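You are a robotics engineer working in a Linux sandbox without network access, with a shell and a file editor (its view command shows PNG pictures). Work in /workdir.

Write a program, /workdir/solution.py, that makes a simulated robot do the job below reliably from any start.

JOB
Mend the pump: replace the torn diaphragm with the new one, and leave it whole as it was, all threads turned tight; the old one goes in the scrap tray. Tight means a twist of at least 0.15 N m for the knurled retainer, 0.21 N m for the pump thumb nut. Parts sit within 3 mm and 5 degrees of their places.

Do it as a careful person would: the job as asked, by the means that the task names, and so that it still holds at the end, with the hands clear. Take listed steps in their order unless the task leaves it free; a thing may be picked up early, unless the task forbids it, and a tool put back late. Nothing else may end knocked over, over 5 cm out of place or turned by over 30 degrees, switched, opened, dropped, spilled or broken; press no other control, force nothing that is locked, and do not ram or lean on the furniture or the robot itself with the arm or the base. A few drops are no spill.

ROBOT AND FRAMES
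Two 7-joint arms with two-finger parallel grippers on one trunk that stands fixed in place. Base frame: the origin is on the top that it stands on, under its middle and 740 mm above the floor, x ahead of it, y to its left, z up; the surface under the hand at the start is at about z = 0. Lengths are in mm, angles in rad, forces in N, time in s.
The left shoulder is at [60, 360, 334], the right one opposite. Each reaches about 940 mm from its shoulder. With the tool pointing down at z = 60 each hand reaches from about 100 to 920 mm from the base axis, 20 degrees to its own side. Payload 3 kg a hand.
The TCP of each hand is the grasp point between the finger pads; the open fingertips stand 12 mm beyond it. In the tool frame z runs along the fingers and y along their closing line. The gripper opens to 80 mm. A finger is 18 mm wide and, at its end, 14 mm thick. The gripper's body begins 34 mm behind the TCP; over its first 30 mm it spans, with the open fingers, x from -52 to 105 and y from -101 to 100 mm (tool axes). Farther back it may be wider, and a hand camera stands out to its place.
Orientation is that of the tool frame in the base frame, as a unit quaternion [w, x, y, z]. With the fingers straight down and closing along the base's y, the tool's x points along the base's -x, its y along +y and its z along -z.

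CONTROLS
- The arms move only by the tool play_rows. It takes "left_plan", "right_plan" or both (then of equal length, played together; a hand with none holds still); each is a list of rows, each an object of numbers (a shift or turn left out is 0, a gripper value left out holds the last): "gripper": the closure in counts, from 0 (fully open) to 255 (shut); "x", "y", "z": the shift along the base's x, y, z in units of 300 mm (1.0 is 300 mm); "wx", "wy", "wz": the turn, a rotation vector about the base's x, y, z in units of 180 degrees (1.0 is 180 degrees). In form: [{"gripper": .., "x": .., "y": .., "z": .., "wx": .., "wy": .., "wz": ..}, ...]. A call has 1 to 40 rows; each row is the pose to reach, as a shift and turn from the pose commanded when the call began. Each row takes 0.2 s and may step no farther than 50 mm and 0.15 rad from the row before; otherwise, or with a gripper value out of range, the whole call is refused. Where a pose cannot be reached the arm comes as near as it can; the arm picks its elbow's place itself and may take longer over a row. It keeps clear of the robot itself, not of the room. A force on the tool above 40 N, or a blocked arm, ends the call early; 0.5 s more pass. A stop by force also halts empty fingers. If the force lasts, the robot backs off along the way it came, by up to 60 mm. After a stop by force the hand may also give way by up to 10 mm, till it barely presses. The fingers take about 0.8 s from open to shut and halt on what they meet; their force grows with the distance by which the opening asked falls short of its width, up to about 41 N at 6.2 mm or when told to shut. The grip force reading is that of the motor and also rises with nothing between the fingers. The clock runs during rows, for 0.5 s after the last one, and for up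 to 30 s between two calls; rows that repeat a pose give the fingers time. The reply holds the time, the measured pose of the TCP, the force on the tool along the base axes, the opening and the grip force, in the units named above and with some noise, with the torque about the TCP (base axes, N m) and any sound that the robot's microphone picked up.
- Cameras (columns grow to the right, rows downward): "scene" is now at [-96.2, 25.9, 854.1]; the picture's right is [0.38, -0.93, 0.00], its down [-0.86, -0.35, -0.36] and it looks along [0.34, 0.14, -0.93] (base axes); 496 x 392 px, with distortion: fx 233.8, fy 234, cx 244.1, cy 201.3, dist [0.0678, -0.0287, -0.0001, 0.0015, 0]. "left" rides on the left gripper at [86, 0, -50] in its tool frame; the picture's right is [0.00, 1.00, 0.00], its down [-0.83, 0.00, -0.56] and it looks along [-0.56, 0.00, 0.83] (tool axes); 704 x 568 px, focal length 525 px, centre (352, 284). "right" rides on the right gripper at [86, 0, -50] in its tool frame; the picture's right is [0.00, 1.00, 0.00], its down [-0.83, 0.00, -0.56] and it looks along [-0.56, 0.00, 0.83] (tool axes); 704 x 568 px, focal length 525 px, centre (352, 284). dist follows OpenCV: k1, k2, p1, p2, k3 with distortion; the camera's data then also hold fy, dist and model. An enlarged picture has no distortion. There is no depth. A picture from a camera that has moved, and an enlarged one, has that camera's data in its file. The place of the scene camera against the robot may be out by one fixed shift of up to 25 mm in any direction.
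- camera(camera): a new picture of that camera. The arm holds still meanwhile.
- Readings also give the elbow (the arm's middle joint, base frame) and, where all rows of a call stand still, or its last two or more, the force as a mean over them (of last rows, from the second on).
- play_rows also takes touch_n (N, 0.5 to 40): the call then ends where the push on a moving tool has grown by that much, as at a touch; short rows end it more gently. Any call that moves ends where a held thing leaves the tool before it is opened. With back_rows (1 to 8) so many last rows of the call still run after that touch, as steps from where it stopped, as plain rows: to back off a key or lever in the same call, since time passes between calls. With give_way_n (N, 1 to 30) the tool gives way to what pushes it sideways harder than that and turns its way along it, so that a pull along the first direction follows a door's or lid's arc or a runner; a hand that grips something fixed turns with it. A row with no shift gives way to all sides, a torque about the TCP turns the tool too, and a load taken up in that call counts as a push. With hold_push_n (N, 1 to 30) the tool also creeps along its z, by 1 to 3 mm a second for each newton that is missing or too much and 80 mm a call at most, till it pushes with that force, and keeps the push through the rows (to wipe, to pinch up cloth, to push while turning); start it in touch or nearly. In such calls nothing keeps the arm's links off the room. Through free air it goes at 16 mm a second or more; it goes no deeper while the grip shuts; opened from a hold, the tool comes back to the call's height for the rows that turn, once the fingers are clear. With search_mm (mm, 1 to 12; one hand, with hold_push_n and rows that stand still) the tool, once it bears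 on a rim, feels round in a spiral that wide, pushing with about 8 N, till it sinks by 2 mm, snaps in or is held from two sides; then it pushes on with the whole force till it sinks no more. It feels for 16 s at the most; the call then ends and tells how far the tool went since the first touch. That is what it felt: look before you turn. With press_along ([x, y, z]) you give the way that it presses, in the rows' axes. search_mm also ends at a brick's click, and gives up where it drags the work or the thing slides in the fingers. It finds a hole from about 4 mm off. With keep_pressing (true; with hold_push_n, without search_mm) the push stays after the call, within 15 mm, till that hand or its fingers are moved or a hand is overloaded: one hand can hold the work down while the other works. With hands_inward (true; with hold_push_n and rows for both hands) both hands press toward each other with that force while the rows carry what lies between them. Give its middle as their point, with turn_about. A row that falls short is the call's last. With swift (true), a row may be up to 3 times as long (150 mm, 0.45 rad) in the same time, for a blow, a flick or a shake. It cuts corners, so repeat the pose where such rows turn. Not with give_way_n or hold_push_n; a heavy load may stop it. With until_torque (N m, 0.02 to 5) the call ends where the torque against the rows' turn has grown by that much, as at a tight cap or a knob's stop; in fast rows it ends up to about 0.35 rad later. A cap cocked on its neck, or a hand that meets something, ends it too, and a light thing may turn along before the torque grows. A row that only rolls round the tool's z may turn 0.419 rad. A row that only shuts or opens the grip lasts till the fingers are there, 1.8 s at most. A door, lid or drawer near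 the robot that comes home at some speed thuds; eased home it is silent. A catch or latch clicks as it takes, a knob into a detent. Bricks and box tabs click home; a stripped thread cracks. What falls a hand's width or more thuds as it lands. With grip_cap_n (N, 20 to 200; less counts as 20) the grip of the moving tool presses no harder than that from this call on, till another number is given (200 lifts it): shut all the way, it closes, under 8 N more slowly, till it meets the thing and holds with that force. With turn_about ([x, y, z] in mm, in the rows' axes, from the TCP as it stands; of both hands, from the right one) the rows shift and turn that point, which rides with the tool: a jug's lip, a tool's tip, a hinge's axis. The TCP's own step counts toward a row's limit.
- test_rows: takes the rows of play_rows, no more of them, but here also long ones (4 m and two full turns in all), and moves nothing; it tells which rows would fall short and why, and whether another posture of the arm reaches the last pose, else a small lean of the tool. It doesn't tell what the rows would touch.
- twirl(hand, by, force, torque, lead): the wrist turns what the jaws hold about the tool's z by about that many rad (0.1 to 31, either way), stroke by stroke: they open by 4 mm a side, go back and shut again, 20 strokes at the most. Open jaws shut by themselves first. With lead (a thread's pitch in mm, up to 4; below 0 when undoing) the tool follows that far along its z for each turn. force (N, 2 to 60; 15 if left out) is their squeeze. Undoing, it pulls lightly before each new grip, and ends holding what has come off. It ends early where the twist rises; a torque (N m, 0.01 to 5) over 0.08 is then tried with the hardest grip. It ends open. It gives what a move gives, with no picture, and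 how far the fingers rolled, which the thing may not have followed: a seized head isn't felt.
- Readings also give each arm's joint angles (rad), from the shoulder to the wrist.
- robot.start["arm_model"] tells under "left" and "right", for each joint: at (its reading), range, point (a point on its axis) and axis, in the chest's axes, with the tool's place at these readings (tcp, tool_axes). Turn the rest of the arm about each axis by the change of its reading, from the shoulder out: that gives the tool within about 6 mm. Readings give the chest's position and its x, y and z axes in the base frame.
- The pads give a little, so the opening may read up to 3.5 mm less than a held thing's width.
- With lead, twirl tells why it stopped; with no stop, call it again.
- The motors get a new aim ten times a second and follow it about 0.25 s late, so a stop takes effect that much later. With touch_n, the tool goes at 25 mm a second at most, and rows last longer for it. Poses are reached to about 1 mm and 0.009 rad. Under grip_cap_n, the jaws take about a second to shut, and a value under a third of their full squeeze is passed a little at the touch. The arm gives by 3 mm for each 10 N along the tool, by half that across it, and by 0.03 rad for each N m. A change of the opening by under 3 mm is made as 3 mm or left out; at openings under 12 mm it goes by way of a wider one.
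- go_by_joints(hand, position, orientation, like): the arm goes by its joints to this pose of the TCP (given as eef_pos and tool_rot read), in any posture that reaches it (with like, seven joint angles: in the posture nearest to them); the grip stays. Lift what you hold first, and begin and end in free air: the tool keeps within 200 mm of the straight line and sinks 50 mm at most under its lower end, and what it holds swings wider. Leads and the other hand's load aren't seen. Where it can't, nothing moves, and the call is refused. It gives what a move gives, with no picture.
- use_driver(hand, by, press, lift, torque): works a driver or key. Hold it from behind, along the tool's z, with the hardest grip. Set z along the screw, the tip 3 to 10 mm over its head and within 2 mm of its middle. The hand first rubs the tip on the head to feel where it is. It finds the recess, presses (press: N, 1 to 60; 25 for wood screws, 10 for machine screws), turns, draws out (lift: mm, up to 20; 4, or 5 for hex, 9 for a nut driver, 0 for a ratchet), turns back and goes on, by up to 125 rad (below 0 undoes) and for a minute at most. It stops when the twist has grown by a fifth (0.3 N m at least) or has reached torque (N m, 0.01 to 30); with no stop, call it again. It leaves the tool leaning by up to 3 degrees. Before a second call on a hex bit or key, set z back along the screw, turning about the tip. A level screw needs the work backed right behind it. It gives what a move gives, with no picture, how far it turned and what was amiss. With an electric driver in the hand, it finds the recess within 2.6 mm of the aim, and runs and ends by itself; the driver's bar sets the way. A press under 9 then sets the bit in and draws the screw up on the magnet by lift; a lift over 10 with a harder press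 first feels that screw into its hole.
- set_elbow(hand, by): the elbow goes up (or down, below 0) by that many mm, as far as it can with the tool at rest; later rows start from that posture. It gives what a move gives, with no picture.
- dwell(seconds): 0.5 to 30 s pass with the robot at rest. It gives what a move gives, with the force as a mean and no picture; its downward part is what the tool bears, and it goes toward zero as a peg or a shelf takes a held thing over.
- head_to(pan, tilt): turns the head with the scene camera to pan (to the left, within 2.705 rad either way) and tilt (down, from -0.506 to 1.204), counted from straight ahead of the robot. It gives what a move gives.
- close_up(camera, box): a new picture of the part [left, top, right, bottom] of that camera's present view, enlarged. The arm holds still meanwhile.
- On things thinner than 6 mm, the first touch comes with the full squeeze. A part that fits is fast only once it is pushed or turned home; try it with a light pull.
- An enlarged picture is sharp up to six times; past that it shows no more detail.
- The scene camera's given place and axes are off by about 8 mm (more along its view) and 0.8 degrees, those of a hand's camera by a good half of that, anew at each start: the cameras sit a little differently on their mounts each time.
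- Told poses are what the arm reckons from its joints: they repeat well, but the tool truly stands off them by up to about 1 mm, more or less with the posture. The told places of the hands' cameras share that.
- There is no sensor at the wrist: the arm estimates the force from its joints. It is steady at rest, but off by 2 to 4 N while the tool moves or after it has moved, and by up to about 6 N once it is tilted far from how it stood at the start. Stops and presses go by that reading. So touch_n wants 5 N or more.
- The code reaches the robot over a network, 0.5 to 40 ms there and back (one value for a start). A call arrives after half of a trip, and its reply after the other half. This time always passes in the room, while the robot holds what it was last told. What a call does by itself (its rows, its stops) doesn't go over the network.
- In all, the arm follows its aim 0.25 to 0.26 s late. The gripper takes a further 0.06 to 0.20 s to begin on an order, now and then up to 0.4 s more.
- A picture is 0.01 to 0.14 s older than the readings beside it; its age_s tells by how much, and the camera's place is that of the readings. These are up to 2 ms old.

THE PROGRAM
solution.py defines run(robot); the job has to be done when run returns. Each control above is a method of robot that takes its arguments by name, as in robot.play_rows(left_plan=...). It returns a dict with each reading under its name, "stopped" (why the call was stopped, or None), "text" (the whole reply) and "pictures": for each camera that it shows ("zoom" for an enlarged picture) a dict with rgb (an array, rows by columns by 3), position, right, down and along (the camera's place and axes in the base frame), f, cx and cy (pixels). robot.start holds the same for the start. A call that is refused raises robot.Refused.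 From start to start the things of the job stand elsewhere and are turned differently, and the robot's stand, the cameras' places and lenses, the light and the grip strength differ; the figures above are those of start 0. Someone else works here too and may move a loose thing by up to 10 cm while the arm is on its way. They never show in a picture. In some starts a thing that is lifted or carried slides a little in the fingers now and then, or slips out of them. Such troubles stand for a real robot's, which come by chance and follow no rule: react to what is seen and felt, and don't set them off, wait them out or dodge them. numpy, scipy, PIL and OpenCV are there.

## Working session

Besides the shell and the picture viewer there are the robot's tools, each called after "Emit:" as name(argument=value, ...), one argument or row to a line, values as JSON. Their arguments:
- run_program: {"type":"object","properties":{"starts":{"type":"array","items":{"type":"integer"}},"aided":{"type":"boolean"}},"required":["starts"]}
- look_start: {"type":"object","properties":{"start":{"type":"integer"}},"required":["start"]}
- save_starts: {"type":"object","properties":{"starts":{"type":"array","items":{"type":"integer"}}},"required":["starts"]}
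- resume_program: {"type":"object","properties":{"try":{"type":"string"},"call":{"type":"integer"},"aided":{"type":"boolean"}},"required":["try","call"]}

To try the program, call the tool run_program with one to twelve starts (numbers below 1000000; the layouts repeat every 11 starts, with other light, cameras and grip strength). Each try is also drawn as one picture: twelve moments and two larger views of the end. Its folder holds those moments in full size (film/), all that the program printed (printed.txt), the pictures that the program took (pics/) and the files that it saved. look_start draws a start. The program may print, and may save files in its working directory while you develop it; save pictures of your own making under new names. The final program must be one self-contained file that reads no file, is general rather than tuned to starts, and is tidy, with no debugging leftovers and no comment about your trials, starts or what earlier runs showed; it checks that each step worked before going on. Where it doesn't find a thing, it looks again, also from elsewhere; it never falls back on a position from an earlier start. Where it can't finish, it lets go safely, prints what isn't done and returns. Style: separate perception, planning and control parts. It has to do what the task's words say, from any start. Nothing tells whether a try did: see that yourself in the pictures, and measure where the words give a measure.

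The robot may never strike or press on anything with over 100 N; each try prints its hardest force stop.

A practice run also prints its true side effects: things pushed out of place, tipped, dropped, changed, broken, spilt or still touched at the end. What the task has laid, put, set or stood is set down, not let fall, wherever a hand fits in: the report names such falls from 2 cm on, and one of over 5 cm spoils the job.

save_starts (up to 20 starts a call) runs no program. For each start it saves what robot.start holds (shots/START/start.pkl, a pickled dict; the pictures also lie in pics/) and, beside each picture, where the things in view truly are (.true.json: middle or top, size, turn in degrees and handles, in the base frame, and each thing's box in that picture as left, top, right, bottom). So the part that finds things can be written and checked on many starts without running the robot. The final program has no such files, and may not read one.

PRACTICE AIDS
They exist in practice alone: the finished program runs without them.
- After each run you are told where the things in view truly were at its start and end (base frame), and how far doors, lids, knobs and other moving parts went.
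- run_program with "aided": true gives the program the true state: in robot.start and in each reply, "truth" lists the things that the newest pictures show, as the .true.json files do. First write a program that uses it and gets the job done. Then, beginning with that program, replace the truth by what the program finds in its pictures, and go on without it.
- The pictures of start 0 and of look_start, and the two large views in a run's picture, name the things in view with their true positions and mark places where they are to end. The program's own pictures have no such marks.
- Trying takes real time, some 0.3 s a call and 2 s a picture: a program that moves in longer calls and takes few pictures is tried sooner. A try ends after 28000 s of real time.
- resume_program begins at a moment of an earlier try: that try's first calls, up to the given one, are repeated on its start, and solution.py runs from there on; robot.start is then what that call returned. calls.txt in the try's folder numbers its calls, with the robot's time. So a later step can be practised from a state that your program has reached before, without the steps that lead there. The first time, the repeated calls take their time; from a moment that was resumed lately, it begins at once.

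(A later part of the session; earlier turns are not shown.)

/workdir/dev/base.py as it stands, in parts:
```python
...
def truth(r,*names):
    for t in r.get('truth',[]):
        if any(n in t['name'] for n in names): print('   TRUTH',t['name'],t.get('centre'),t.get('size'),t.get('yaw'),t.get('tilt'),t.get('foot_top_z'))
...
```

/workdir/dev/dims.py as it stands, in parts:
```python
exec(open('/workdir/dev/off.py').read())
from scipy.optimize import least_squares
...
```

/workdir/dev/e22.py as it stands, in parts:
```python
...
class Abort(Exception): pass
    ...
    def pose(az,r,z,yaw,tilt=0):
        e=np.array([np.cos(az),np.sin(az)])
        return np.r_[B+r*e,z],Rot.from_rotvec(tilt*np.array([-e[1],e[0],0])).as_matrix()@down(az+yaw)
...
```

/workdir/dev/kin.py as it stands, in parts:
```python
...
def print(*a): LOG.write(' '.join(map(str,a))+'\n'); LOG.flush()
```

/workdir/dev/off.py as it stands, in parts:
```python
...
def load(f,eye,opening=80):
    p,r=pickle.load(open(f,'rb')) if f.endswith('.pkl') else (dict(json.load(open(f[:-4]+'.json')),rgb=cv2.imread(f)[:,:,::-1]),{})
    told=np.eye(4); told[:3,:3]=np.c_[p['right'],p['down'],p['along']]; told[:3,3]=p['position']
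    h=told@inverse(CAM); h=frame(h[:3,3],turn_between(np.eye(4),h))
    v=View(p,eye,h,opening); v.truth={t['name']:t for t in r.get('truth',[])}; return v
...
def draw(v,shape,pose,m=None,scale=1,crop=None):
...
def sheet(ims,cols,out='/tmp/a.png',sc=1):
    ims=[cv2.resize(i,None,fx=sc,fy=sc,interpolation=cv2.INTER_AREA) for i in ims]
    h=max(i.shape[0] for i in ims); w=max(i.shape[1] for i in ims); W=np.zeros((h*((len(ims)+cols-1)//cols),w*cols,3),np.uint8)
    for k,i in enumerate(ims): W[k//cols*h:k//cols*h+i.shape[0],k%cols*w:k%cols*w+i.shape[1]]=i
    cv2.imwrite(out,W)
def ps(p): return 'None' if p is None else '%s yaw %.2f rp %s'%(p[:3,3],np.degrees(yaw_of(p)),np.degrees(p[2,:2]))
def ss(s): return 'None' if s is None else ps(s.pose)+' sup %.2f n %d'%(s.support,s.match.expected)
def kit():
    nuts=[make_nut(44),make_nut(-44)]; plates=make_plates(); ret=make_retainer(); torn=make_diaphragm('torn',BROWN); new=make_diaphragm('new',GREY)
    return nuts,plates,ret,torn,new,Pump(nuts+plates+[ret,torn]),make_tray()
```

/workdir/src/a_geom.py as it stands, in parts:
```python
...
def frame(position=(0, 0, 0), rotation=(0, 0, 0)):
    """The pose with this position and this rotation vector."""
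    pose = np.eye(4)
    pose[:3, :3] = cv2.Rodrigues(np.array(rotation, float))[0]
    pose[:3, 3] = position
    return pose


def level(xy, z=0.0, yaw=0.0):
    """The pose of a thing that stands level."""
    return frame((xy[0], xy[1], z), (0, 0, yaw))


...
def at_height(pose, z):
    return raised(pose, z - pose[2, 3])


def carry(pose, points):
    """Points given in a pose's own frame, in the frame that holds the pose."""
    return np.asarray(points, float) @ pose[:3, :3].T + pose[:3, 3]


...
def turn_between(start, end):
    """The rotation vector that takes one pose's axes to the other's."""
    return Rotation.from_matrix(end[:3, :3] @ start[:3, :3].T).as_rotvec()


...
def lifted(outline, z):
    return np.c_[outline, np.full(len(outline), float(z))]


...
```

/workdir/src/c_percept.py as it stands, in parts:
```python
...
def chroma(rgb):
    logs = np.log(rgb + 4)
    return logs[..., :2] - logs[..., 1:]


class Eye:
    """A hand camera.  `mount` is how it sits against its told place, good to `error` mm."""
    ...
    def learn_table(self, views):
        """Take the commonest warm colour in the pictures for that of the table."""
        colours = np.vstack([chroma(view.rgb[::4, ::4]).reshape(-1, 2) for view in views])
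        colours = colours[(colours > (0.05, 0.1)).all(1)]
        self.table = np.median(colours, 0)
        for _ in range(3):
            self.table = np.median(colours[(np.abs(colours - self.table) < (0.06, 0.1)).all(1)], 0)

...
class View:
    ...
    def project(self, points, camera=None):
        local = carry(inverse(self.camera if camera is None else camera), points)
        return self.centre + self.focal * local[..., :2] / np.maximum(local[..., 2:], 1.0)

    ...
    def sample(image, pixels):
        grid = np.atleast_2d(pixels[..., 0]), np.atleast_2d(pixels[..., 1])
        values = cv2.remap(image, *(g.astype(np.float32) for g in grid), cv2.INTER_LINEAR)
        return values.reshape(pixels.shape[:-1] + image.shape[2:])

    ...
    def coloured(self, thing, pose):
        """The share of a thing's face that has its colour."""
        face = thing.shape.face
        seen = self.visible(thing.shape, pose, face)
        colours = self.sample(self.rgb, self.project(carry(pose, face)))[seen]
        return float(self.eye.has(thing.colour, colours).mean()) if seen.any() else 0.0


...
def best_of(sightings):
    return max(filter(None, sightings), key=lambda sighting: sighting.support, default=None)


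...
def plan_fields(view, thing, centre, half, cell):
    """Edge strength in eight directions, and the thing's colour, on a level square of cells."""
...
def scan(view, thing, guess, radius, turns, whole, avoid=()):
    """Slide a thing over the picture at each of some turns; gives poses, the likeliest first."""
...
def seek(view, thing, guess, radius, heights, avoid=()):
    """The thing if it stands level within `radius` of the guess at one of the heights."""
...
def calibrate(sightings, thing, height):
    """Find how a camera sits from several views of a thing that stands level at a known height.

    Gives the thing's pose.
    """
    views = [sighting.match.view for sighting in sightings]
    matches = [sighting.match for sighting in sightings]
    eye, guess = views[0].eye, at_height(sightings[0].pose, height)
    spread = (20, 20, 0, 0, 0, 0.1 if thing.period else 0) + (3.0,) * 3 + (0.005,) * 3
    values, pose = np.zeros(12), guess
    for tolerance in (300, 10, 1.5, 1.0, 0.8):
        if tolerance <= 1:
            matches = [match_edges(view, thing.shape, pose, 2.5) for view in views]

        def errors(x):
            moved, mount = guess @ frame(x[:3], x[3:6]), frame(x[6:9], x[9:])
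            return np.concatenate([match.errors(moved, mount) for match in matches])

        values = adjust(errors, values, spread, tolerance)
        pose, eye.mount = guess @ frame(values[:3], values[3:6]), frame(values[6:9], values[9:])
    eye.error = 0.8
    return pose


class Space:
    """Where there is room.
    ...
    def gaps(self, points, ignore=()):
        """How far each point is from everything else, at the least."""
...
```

View /tmp/a.png

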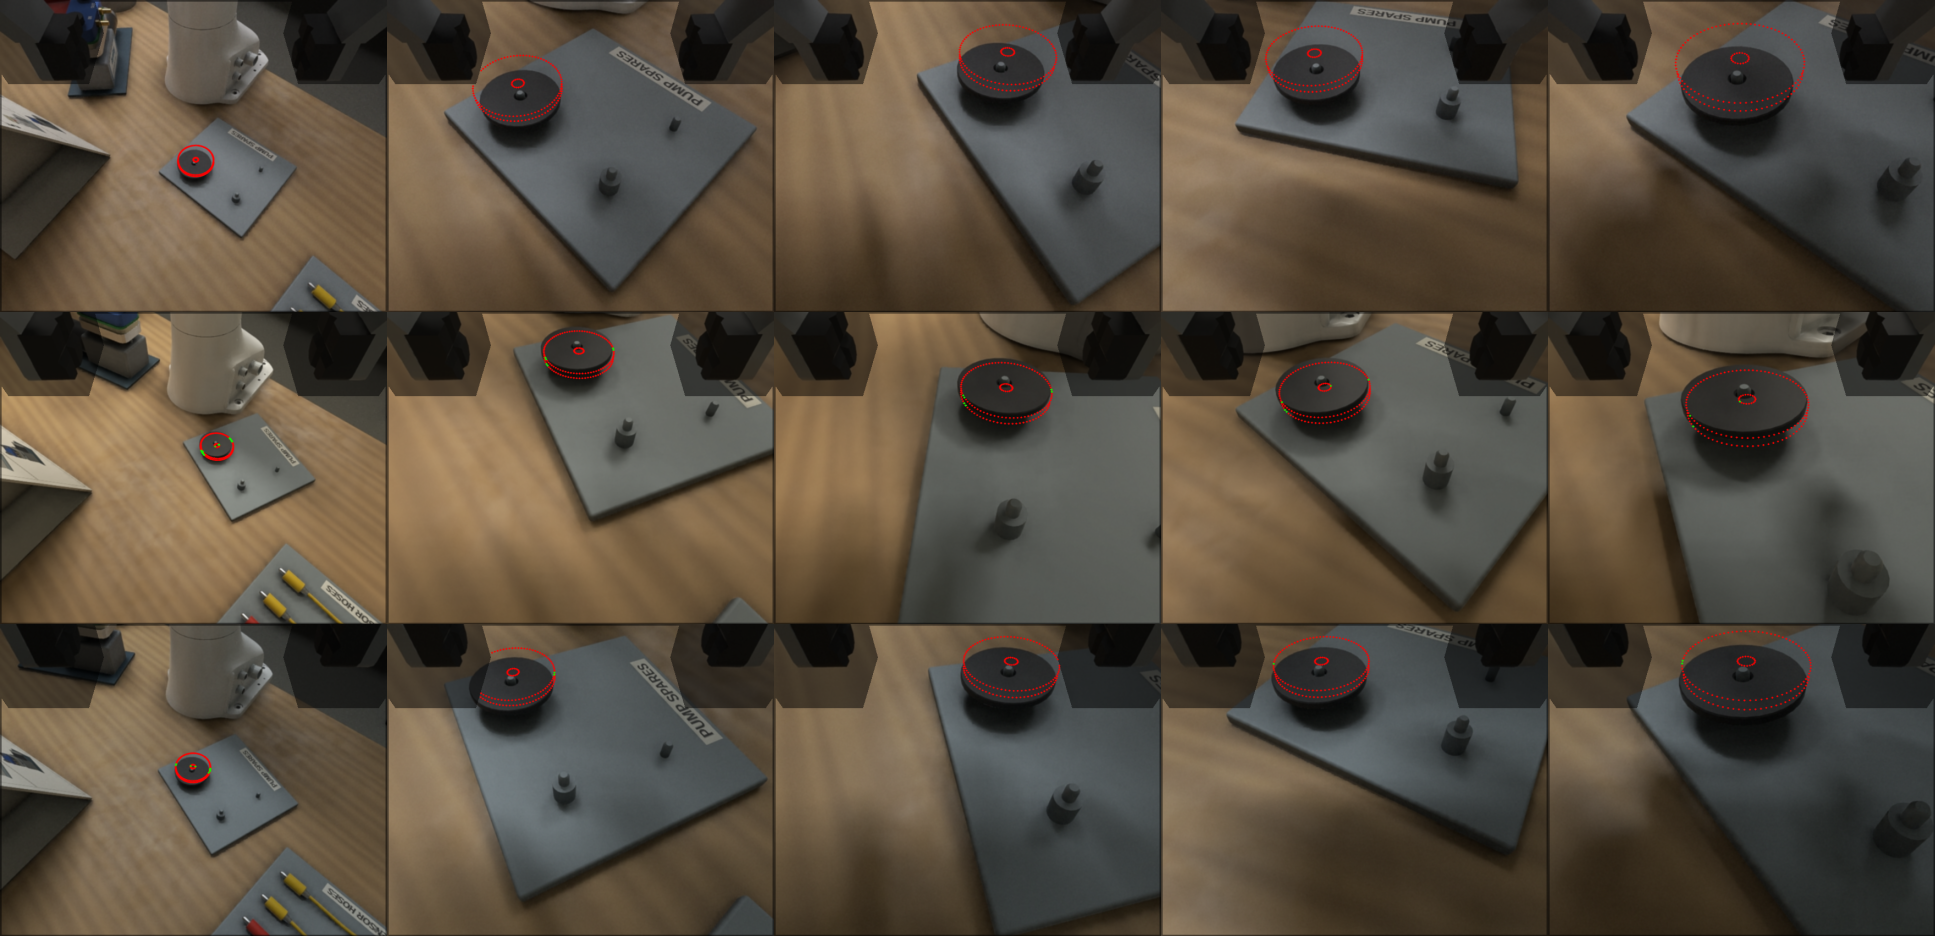

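```bash
cd /workdir && cat > /tmp/t12.py <<'EOF'
exec(open('/workdir/dev/off.py').read())
d='/workdir/runs/021_start11'
nuts,plates,ret,torn,new,pump,tray=kit(); eye=Eye()
V=[load(d+'/%s.pkl'%n,eye) for n in('board','l0','l1','l2','l3')]; eye.learn_table(V[:1])
v=V[0]; print([ps(p) for p in scan(v,new,level((200,490),20),150,[0],False)])
ims=[]
for v in V[:2]:
  for z in (0,4,-4,8):
    p=scan(v,new,level((223,505),20+z),15,[0],True)[0]; s=fit(v,new.shape,p,(4,4,3.5,0,0,0),2.5); print(ps(p),ss(s),v.coloured(new,s.pose))
  print(np.percentile(chroma(v.sample(v.rgb,v.project(carry(s.pose,new.shape.face))))-eye.table,[10,50,90],axis=0))
  ims.append(draw(v,new.shape,s.pose,s.match))
e,c=plan_fields(V[0],new,np.array([200,490,24.]),150,1.25); ims+=[np.dstack([(np.clip(x,0,1)*255).astype(np.uint8)]*3).repeat(2,0).repeat(2,1) for x in (np.max(e,0),c)]
sheet(ims,2)
EOF
python3 /tmp/t12.py
```

```text
['[230.   508.75  20.  ] yaw 0.00 rp [0. 0.]']
[231.75 510.    20.  ] yaw 0.00 rp [0. 0.] [232.41 509.    20.32] yaw 0.00 rp [0. 0.] sup 0.35 n 142 1.0
[233.  512.5  24. ] yaw 0.00 rp [0. 0.] [232.48 513.03  24.15] yaw 0.00 rp [0. 0.] sup 0.40 n 141 1.0
[229.25 507.5   16.  ] yaw 0.00 rp [0. 0.] [228.68 506.56  16.08] yaw 0.00 rp [0. 0.] sup 0.43 n 142 1.0
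[235.5 515.   28. ] yaw 0.00 rp [0. 0.] [234.78 514.65  28.5 ] yaw 0.00 rp [0. 0.] sup 0.40 n 141 1.0
[[-0.19 -0.29]
 [-0.18 -0.28]
 [-0.17 -0.26]]
[230.5  518.75  20.  ] yaw 0.00 rp [0. 0.] [230.69 518.89  20.78] yaw 0.00 rp [0. 0.] sup 0.27 n 138 1.0
[234.25 520.    24.  ] yaw 0.00 rp [0. 0.] [234.36 520.59  24.57] yaw 0.00 rp [0. 0.] sup 0.20 n 139 1.0
[228.   513.75  16.  ] yaw 0.00 rp [0. 0.] [227.31 513.4   15.86] yaw 0.00 rp [0. 0.] sup 0.33 n 138 1.0
[238. 520.  28.] yaw 0.00 rp [0. 0.] [237.54 520.63  27.98] yaw 0.00 rp [0. 0.] sup 0.14 n 136 0.8148148148148148
[[-0.23 -0.29]
 [-0.18 -0.28]
 [-0.01 -0.04]]
```

View /tmp/a.png

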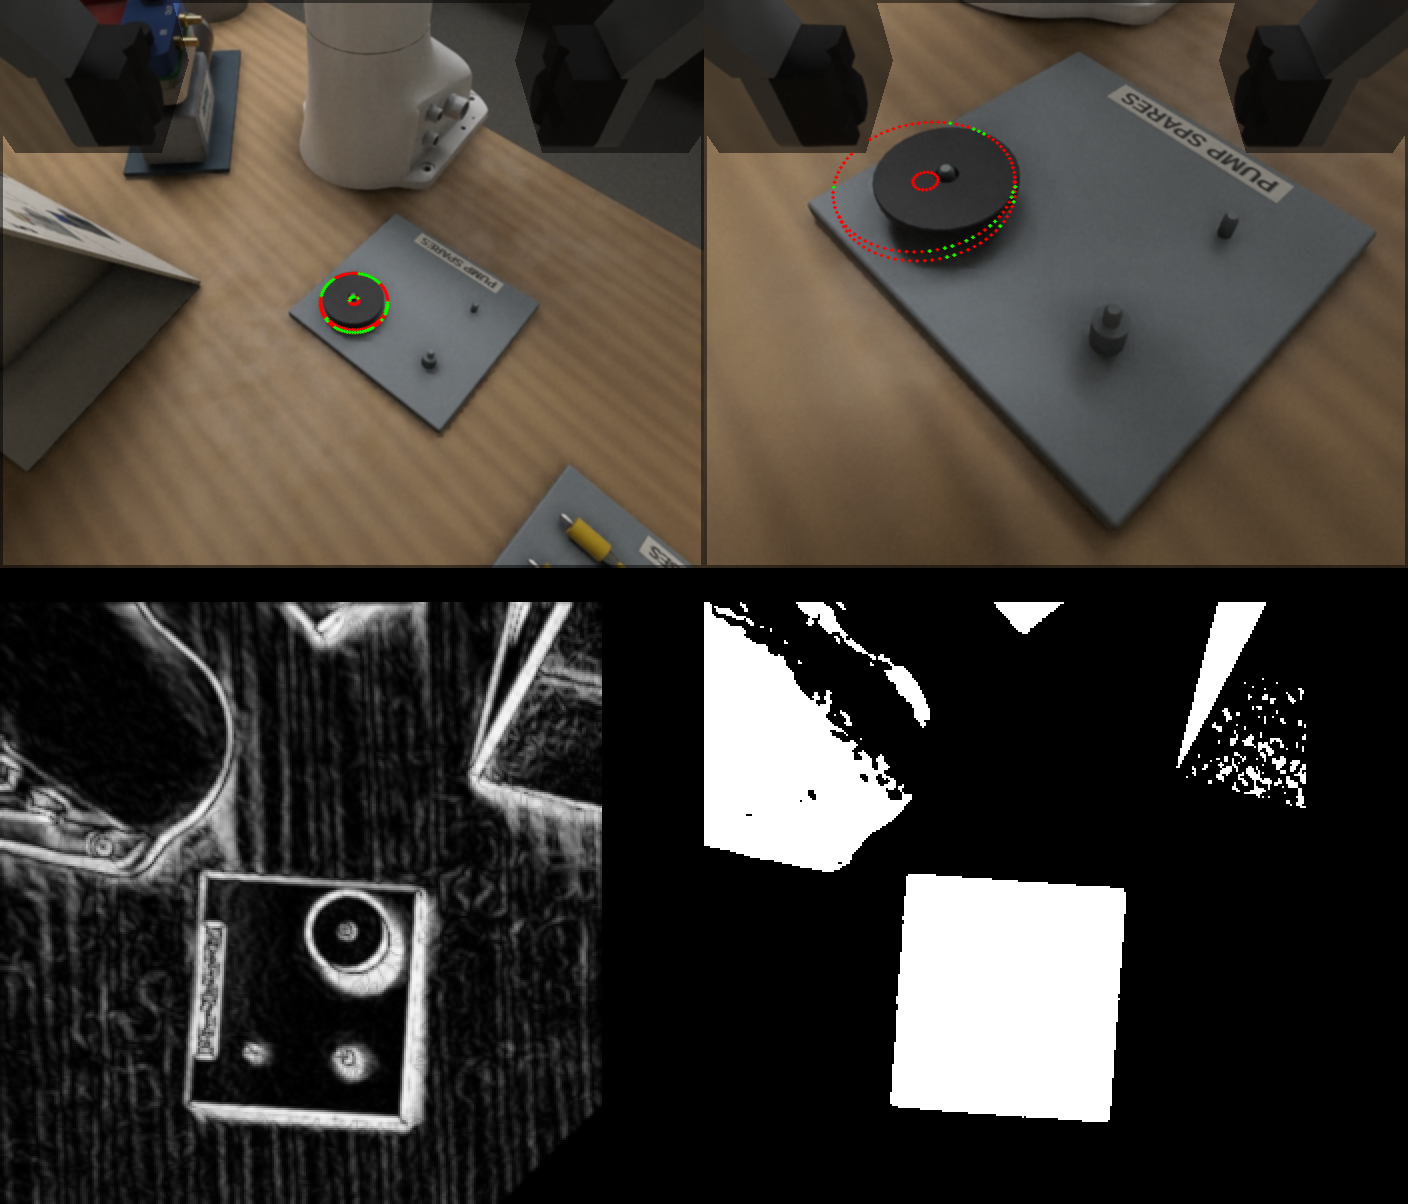

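```bash
cd /workdir && python3 - <<'EOF'
import glob,json,collections,pickle
S=collections.defaultdict(lambda: collections.defaultdict(set))
for f in glob.glob('shots/*/pics/*.true.json'):
    st=int(f.split('/')[1]); d=json.load(open(f)); d=d if isinstance(d,list) else d.get('things',d)
    for t in d:
        if 'size' in t: S[t['name']][str(t['size'])+str(t.get('foot_top_z'))].add(st)
for f in glob.glob('runs/02[12]*/*.pkl'):
    st=int(f.split('/')[1].split('start')[1]); p,r=pickle.load(open(f,'rb'))
    if f.split('/')[-1] in('surveyA.pkl','motor.pkl','l1.pkl','board.pkl'):
      for t in r.get('truth',[]):
        if 'size' in t: S[t['name']][str(t['size'])+str(t.get('foot_top_z'))].add(st)
for n,v in S.items():
    if 'plug' in n or 'hose' in n: continue
    print(n); [print('    ',k,sorted(s)) for k,s in v.items()]
EOF
```

```text
pump body
     [220.0, 110.0, 142.0][0.0, 142.0] [0, 1, 2, 3, 4, 5, 6, 7, 8, 9, 10, 11, 12, 13, 14, 15, 16, 17, 18, 19, 20, 21, 22, 33, 1000, 54321]
new diaphragm
     [52.0, 52.0, 4.0][20.0, 24.0] [1, 2, 3, 4, 5, 6, 8, 9, 10, 11, 12, 13, 14, 15, 16, 17, 18, 19, 20, 21, 22, 54321]
chamber plate
     [112.0, 56.0, 16.0][82.0, 98.0] [0, 1, 2, 3, 4, 5, 6, 7, 8, 9, 10, 11, 12, 13, 14, 15, 16, 17, 18, 19, 20, 21, 22, 33, 1000, 54321]
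valve plate
     [112.0, 48.0, 9.0][98.0, 107.0] [2, 3, 4, 6, 8, 9, 10, 11, 12, 13, 14, 15, 16, 17, 18, 19, 20, 21, 22, 1000, 54321]
head gasket
     [112.0, 56.0, 4.0][107.0, 111.0] [0, 1, 2, 3, 4, 5, 6, 7, 8, 9, 10, 11, 12, 13, 14, 15, 16, 17, 18, 19, 20, 21, 22, 33, 1000, 54321]
pump head
     [112.0, 70.0, 20.0][111.0, 131.0] [0, 1, 2, 3, 4, 5, 6, 7, 8, 9, 10, 11, 12, 13, 14, 15, 16, 17, 18, 19, 20, 21, 22, 33, 1000, 54321]
pump thumb nut
     [29.0, 29.0, 17.0][131.0, 148.0] [0, 1, 2, 3, 4, 5, 6, 7, 8, 9, 10, 11, 12, 13, 14, 15, 16, 17, 18, 19, 20, 21, 22, 33, 1000, 54321]
pump scrap
     [124.0, 124.0]None [0, 1, 3, 4, 5, 6, 7, 9, 10, 11, 12, 13, 14, 15, 16, 17, 18, 19, 20, 21, 22, 33, 1000, 54321]
pump leaflet
     [420.0, 193.0, 265.0][0.0, 265.0] [0, 1, 2, 3, 4, 5, 6, 7, 8, 9, 10, 11, 12, 13, 14, 15, 16, 17, 18, 19, 20, 21, 22, 33, 1000, 54321]
spares board
     [160.0, 150.0, 27.0][0.0, 27.0] [3, 11, 12, 13, 14, 15, 16, 17, 18, 19, 20, 21, 22]
torn diaphragm
     [52.0, 52.0, 4.0][78.0, 82.0] [17]
soft goods tote
     [215.0, 300.0, 90.0][0.0, 90.0] [12, 13, 14, 16, 17, 18, 19, 21]
scrap tray
     [130.0, 130.0, 35.0][0.0, 35.0] [11, 12, 13, 14, 15, 16, 17, 18, 19, 20, 21]
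```

```bash
cd /workdir && cat > /tmp/t12.py <<'EOF'
exec(open('/workdir/dev/off.py').read())
d='/workdir/runs/021_start11'
nuts,plates,ret,torn,new,pump,tray=kit(); eye=Eye()
V=[load(d+'/%s.pkl'%n,eye) for n in('board','l0','l1','l2','l3')]; eye.learn_table(V[:1]); print([v.focal for v in V])
S=[]
for v in V:
  out=[]
  for z in range(-24,25,4):
    p=scan(v,new,level((223,505),20+z),30,[0],True)[0]; out.append(fit(v,new.shape,p,(4,4,3.5,0,0,0),2.5))
  s=best_of(out); S.append(s); print(ss(s),[round(o.support,2) for o in out])
P=calibrate(S[1:],new,20); print(ps(P),eye.mount[:3,3],np.degrees(turn_between(np.eye(4),eye.mount)))
EOF
python3 /tmp/t12.py
```

```text
[525.3, 525.3, 525.3, 525.3, 525.3]
[220.07 498.74   0.09] yaw 0.00 rp [0. 0.] sup 0.82 n 142 [np.float64(0.78), np.float64(0.82), np.float64(0.82), np.float64(0.7), np.float64(0.63), np.float64(0.43), np.float64(0.35), np.float64(0.4), np.float64(0.4), np.float64(0.44), np.float64(0.4), np.float64(0.51), np.float64(0.5)]
[219.65 498.13   2.44] yaw 0.00 rp [0. 0.] sup 0.78 n 140 [np.float64(0.58), np.float64(0.7), np.float64(0.78), np.float64(0.5), np.float64(0.27), np.float64(0.33), np.float64(0.27), np.float64(0.21), np.float64(0.23), np.float64(0.19), np.float64(0.26), np.float64(0.28), np.float64(0.23)]
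[220.92 496.74   2.65] yaw 0.00 rp [0. 0.] sup 0.76 n 139 [np.float64(0.6), np.float64(0.66), np.float64(0.76), np.float64(0.45), np.float64(0.36), np.float64(0.32), np.float64(0.18), np.float64(0.12), np.float64(0.2), np.float64(0.2), np.float64(0.19), np.float64(0.23), np.float64(0.11)]
[215.93 501.06   2.65] yaw 0.00 rp [0. 0.] sup 0.71 n 140 [np.float64(0.51), np.float64(0.66), np.float64(0.71), np.float64(0.47), np.float64(0.35), np.float64(0.3), np.float64(0.17), np.float64(0.22), np.float64(0.12), np.float64(0.18), np.float64(0.18), np.float64(0.23), np.float64(0.14)]
[217.9  498.29   2.92] yaw 0.00 rp [0. 0.] sup 0.73 n 138 [np.float64(0.67), np.float64(0.72), np.float64(0.73), np.float64(0.73), np.float64(0.31), np.float64(0.17), np.float64(0.24), np.float64(0.2), np.float64(0.17), np.float64(0.15), np.float64(0.18), np.float64(0.15), np.float64(0.1)]
[224.36 504.85  20.  ] yaw 0.00 rp [0. 0.] [ -0.46   1.83 -16.95] [-0.45 -0.04 -0.01]
```

```bash
cd /workdir
python3 - <<'EOF'
s=open('src/c_percept.py').read()
s=s.replace('''    spread = (20, 20, 0, 0, 0, 0.1 if thing.period else 0) + (3.0,) * 3 + (0.005,) * 3
''','''    spread = (20, 20, 0, 0, 0, 0.1 if thing.period else 0, 3, 3, 9, 0.006, 0.006, 0.006)
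''')
s=s.replace('''    eye.error = 0.8
    return pose
''','''    eye.error = 0.8 if len(views) > 1 else 3.0
    return pose


def first_sight(view, thing, guess, radius):
    """Find a thing with a camera that may sit far off along its view, and make up for that."""
    sightings = []
    for depth in (24, -24, 12, -12, 0):
        view.eye.mount = frame((0, 0, depth))
        sightings.append(seek(view, thing, guess, radius, [guess[2, 3]]))
    sighting = best_of(sightings)
    if sighting:
        sighting.pose = calibrate([sighting], thing, guess[2, 3])
    return sighting
''')
open('src/c_percept.py','w').write(s)
EOF
cat > /tmp/t13.py <<'EOF'
exec(open('/workdir/dev/off.py').read())
dirs=sorted(glob.glob('/workdir/runs/021_*')+glob.glob('/workdir/runs/022_*'),key=lambda d:int(d.split('start')[1])%11)
ims=[]; W={}
for d in dirs:
    nuts,plates,ret,torn,new,pump,tray=kit(); eye=Eye()
    A,B=(load(d+'/%s.pkl'%n,eye) for n in('surveyA','surveyB')); eye.learn_table([A,B])
    T={**B.truth,**A.truth}
    t=time.time(); s=first_sight(A,pump,level((180,220),0,-1.57),160); c=T['chamber plate']; print(d[-7:],'pump',ss(s),'err',s.pose[:2,3]-c['centre'][:2],eye.mount[:3,3],round(time.time()-t,1))
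    pump.pose=s.pose; r=best_of([seek(v,tray,level((160,-110),0,0),120,[0]) for v in (A,B)]); tray.pose=at_height(r.pose,0)
    e2=Eye(); V=load(d+'/board.pkl',e2); e2.learn_table([V]); s=first_sight(V,new,level((200,490),20),150); print('     disc',ss(s),V.truth['new diaphragm']['centre'],e2.mount[:3,3],' leaflet',T['pump leaflet']['centre'],T['pump leaflet']['yaw'])
    W[int(d.split('start')[1])%11]=(eye.mount,eye.table,pump.pose,tray.pose,d,T)
pickle.dump(W,open('dev/worlds.pkl','wb'))
st=pickle.load(open('shots/0/start.pkl','rb')); print(st['arm_model']['right']['range'],st['arm_model']['left']['range'])
EOF
python3 /tmp/t13.py
cat > /tmp/t14.py <<'EOF'
exec(open('/workdir/dev/off.py').read())
W=pickle.load(open('dev/worlds.pkl','rb')); ims=[]
for k in (0,3,4,8):
    nuts,plates,ret,torn,new,pump,tray=kit(); eye=Eye(); eye.mount,eye.table,pump.pose,tray.pose,d,T=W[k]; eye.error=3
    A,B=(load(d+'/%s.pkl'%n,eye) for n in('surveyA','surveyB')); sp=Space([A,B],[pump,tray])
    X,Y=np.meshgrid(np.arange(750,-50,-2.),np.arange(500,-400,-2.),indexing='ij')
    for z in (5,60,140,230):
        g=sp.gaps(np.dstack([X,Y,X*0+z])); im=np.dstack([np.clip(g*2+60,0,255)*(g>0)]*3).astype(np.uint8); im[g<=0]=(0,0,120)
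        L=T['pump leaflet']; P=level(L['centre'],0,np.radians(L['yaw'])); w=96.5*(1-z/265); q=carry(P,lifted(box(-210,210,-w,w),0))
        cv2.polylines(im,[np.c_[(500-q[:,1])/2,(750-q[:,0])/2].astype(np.int32)],True,(0,255,0)); ims.append(im)
sheet(ims,4)
EOF
python3 /tmp/t14.py
```

```text
start11 pump [191.01 209.23   0.  ] yaw -131.00 rp [0. 0.] sup 0.81 n 541 err [-0.99  1.23] [-0.03 -0.    0.96] 9.1
     disc [228.53 507.05  20.  ] yaw 0.00 rp [0. 0.] sup 0.82 n 142 [223.0, 505.0, 22.0] [ -0.     0.72 -10.01]  leaflet [444.0, 209.0, 133.0] -76.0
start12 pump [132.78 187.16   0.  ] yaw -76.10 rp [0. 0.] sup 0.88 n 546 err [-0.22  2.16] [-0.02  0.01  1.29] 8.6
     disc [161.22 490.95  20.  ] yaw 0.00 rp [0. 0.] sup 0.83 n 142 [160.0, 484.0, 22.0] [-0.01  0.13 -2.71]  leaflet [478.0, 218.0, 133.0] -80.0
start13 pump [161.15 140.17   0.  ] yaw -60.54 rp [0. 0.] sup 0.85 n 541 err [7.15 1.17] [-0.02  0.01  0.19] 9.2
     disc [210.69 484.47  20.  ] yaw 0.00 rp [0. 0.] sup 0.83 n 142 [217.0, 489.0, 22.0] [-0.   -0.3   3.18]  leaflet [480.0, 223.0, 133.0] -79.0
start14 pump [191.08 180.48   0.  ] yaw -47.26 rp [0. 0.] sup 0.82 n 503 err [-3.92  3.48] [ 0.02 -0.    1.6 ] 8.8
     disc [234.79 501.62  20.  ] yaw 0.00 rp [0. 0.] sup 0.85 n 141 [234.0, 503.0, 22.0] [ 0.    0.29 -3.23]  leaflet [505.0, 194.0, 133.0] -94.0
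start15 pump [149.29 217.88   0.  ] yaw -150.48 rp [0. 0.] sup 0.90 n 588 err [-1.71  3.88] [ -0.     0.01 -13.05] 9.5
     disc [182.01 498.12  20.  ] yaw 0.00 rp [0. 0.] sup 0.82 n 141 [182.0, 499.0, 22.0] [-0.   -0.11  1.52]  leaflet [488.0, 170.0, 133.0] -90.0
start16 pump [175.8  217.89   0.  ] yaw -105.82 rp [0. 0.] sup 0.90 n 539 err [ 2.8  -0.11] [-0.01 -0.01 -6.24] 8.9
     disc [225.91 513.78  20.  ] yaw 0.00 rp [0. 0.] sup 0.80 n 142 [232.0, 508.0, 22.0] [-0.    0.06 -1.92]  leaflet [443.0, 269.0, 133.0] -84.0
start17 pump [181.93 190.91   0.  ] yaw -51.69 rp [0. 0.] sup 0.78 n 509 err [3.93 0.91] [ 0.01  0.   -2.77] 8.7
     disc [212.02 468.22  20.  ] yaw 0.00 rp [0. 0.] sup 0.78 n 141 [210.0, 470.0, 22.0] [-0.01  0.02 -1.13]  leaflet [485.0, 188.0, 133.0] -86.0
start18 pump [153.7 197.3   0. ] yaw -98.28 rp [0. 0.] sup 0.90 n 541 err [-0.3  2.3] [-0.02  0.02 -1.56] 8.7
     disc [194.43 462.7   20.  ] yaw 0.00 rp [0. 0.] sup 0.85 n 142 [195.0, 464.0, 22.0] [ 0.    0.41 -5.7 ]  leaflet [505.0, 159.0, 133.0] -84.0
start19 pump [227.3 123.1   0. ] yaw -82.81 rp [0. 0.] sup 0.85 n 519 err [-1.7 -0.9] [ 0.02 -0.01 -1.42] 8.7
     disc [210.78 508.06  20.  ] yaw 0.00 rp [0. 0.] sup 0.84 n 142 [208.0, 511.0, 22.0] [-0.01  0.43 -6.06]  leaflet [498.0, 214.0, 133.0] -78.0
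start20 pump [212.08 156.77   0.  ] yaw -119.51 rp [0. 0.] sup 0.85 n 509 err [ 2.08 -2.23] [-0.   -0.03 -7.04] 8.6
     disc [222.59 489.3   20.  ] yaw 0.00 rp [0. 0.] sup 0.82 n 141 [221.0, 490.0, 22.0] [ 0.   -0.06  0.77]  leaflet [498.0, 192.0, 133.0] -87.0
start21 pump [210.22 327.57   0.  ] yaw -94.58 rp [0. 0.] sup 0.81 n 624 err [-0.78  0.57] [-0.   -0.03  0.14] 9.1
     disc [162.1  480.53  20.  ] yaw 0.00 rp [0. 0.] sup 0.83 n 141 [159.0, 479.0, 22.0] [-0.01  0.38 -5.24]  leaflet [457.0, 220.0, 133.0] -93.0
[[-2.86234, 2.86234], [-1.72788, 1.72788], [-2.86234, 2.86234], [0.10472, 3.03687], [-2.86234, 2.86234], [-0.57596, 3.12414], [-3.64774, 2.07694]] [[-2.86234, 2.86234], [-1.72788, 1.72788], [-2.86234, 2.86234], [0.10472, 3.03687], [-2.86234, 2.86234], [-0.57596, 3.12414], [-3.64774, 2.07694]]
```

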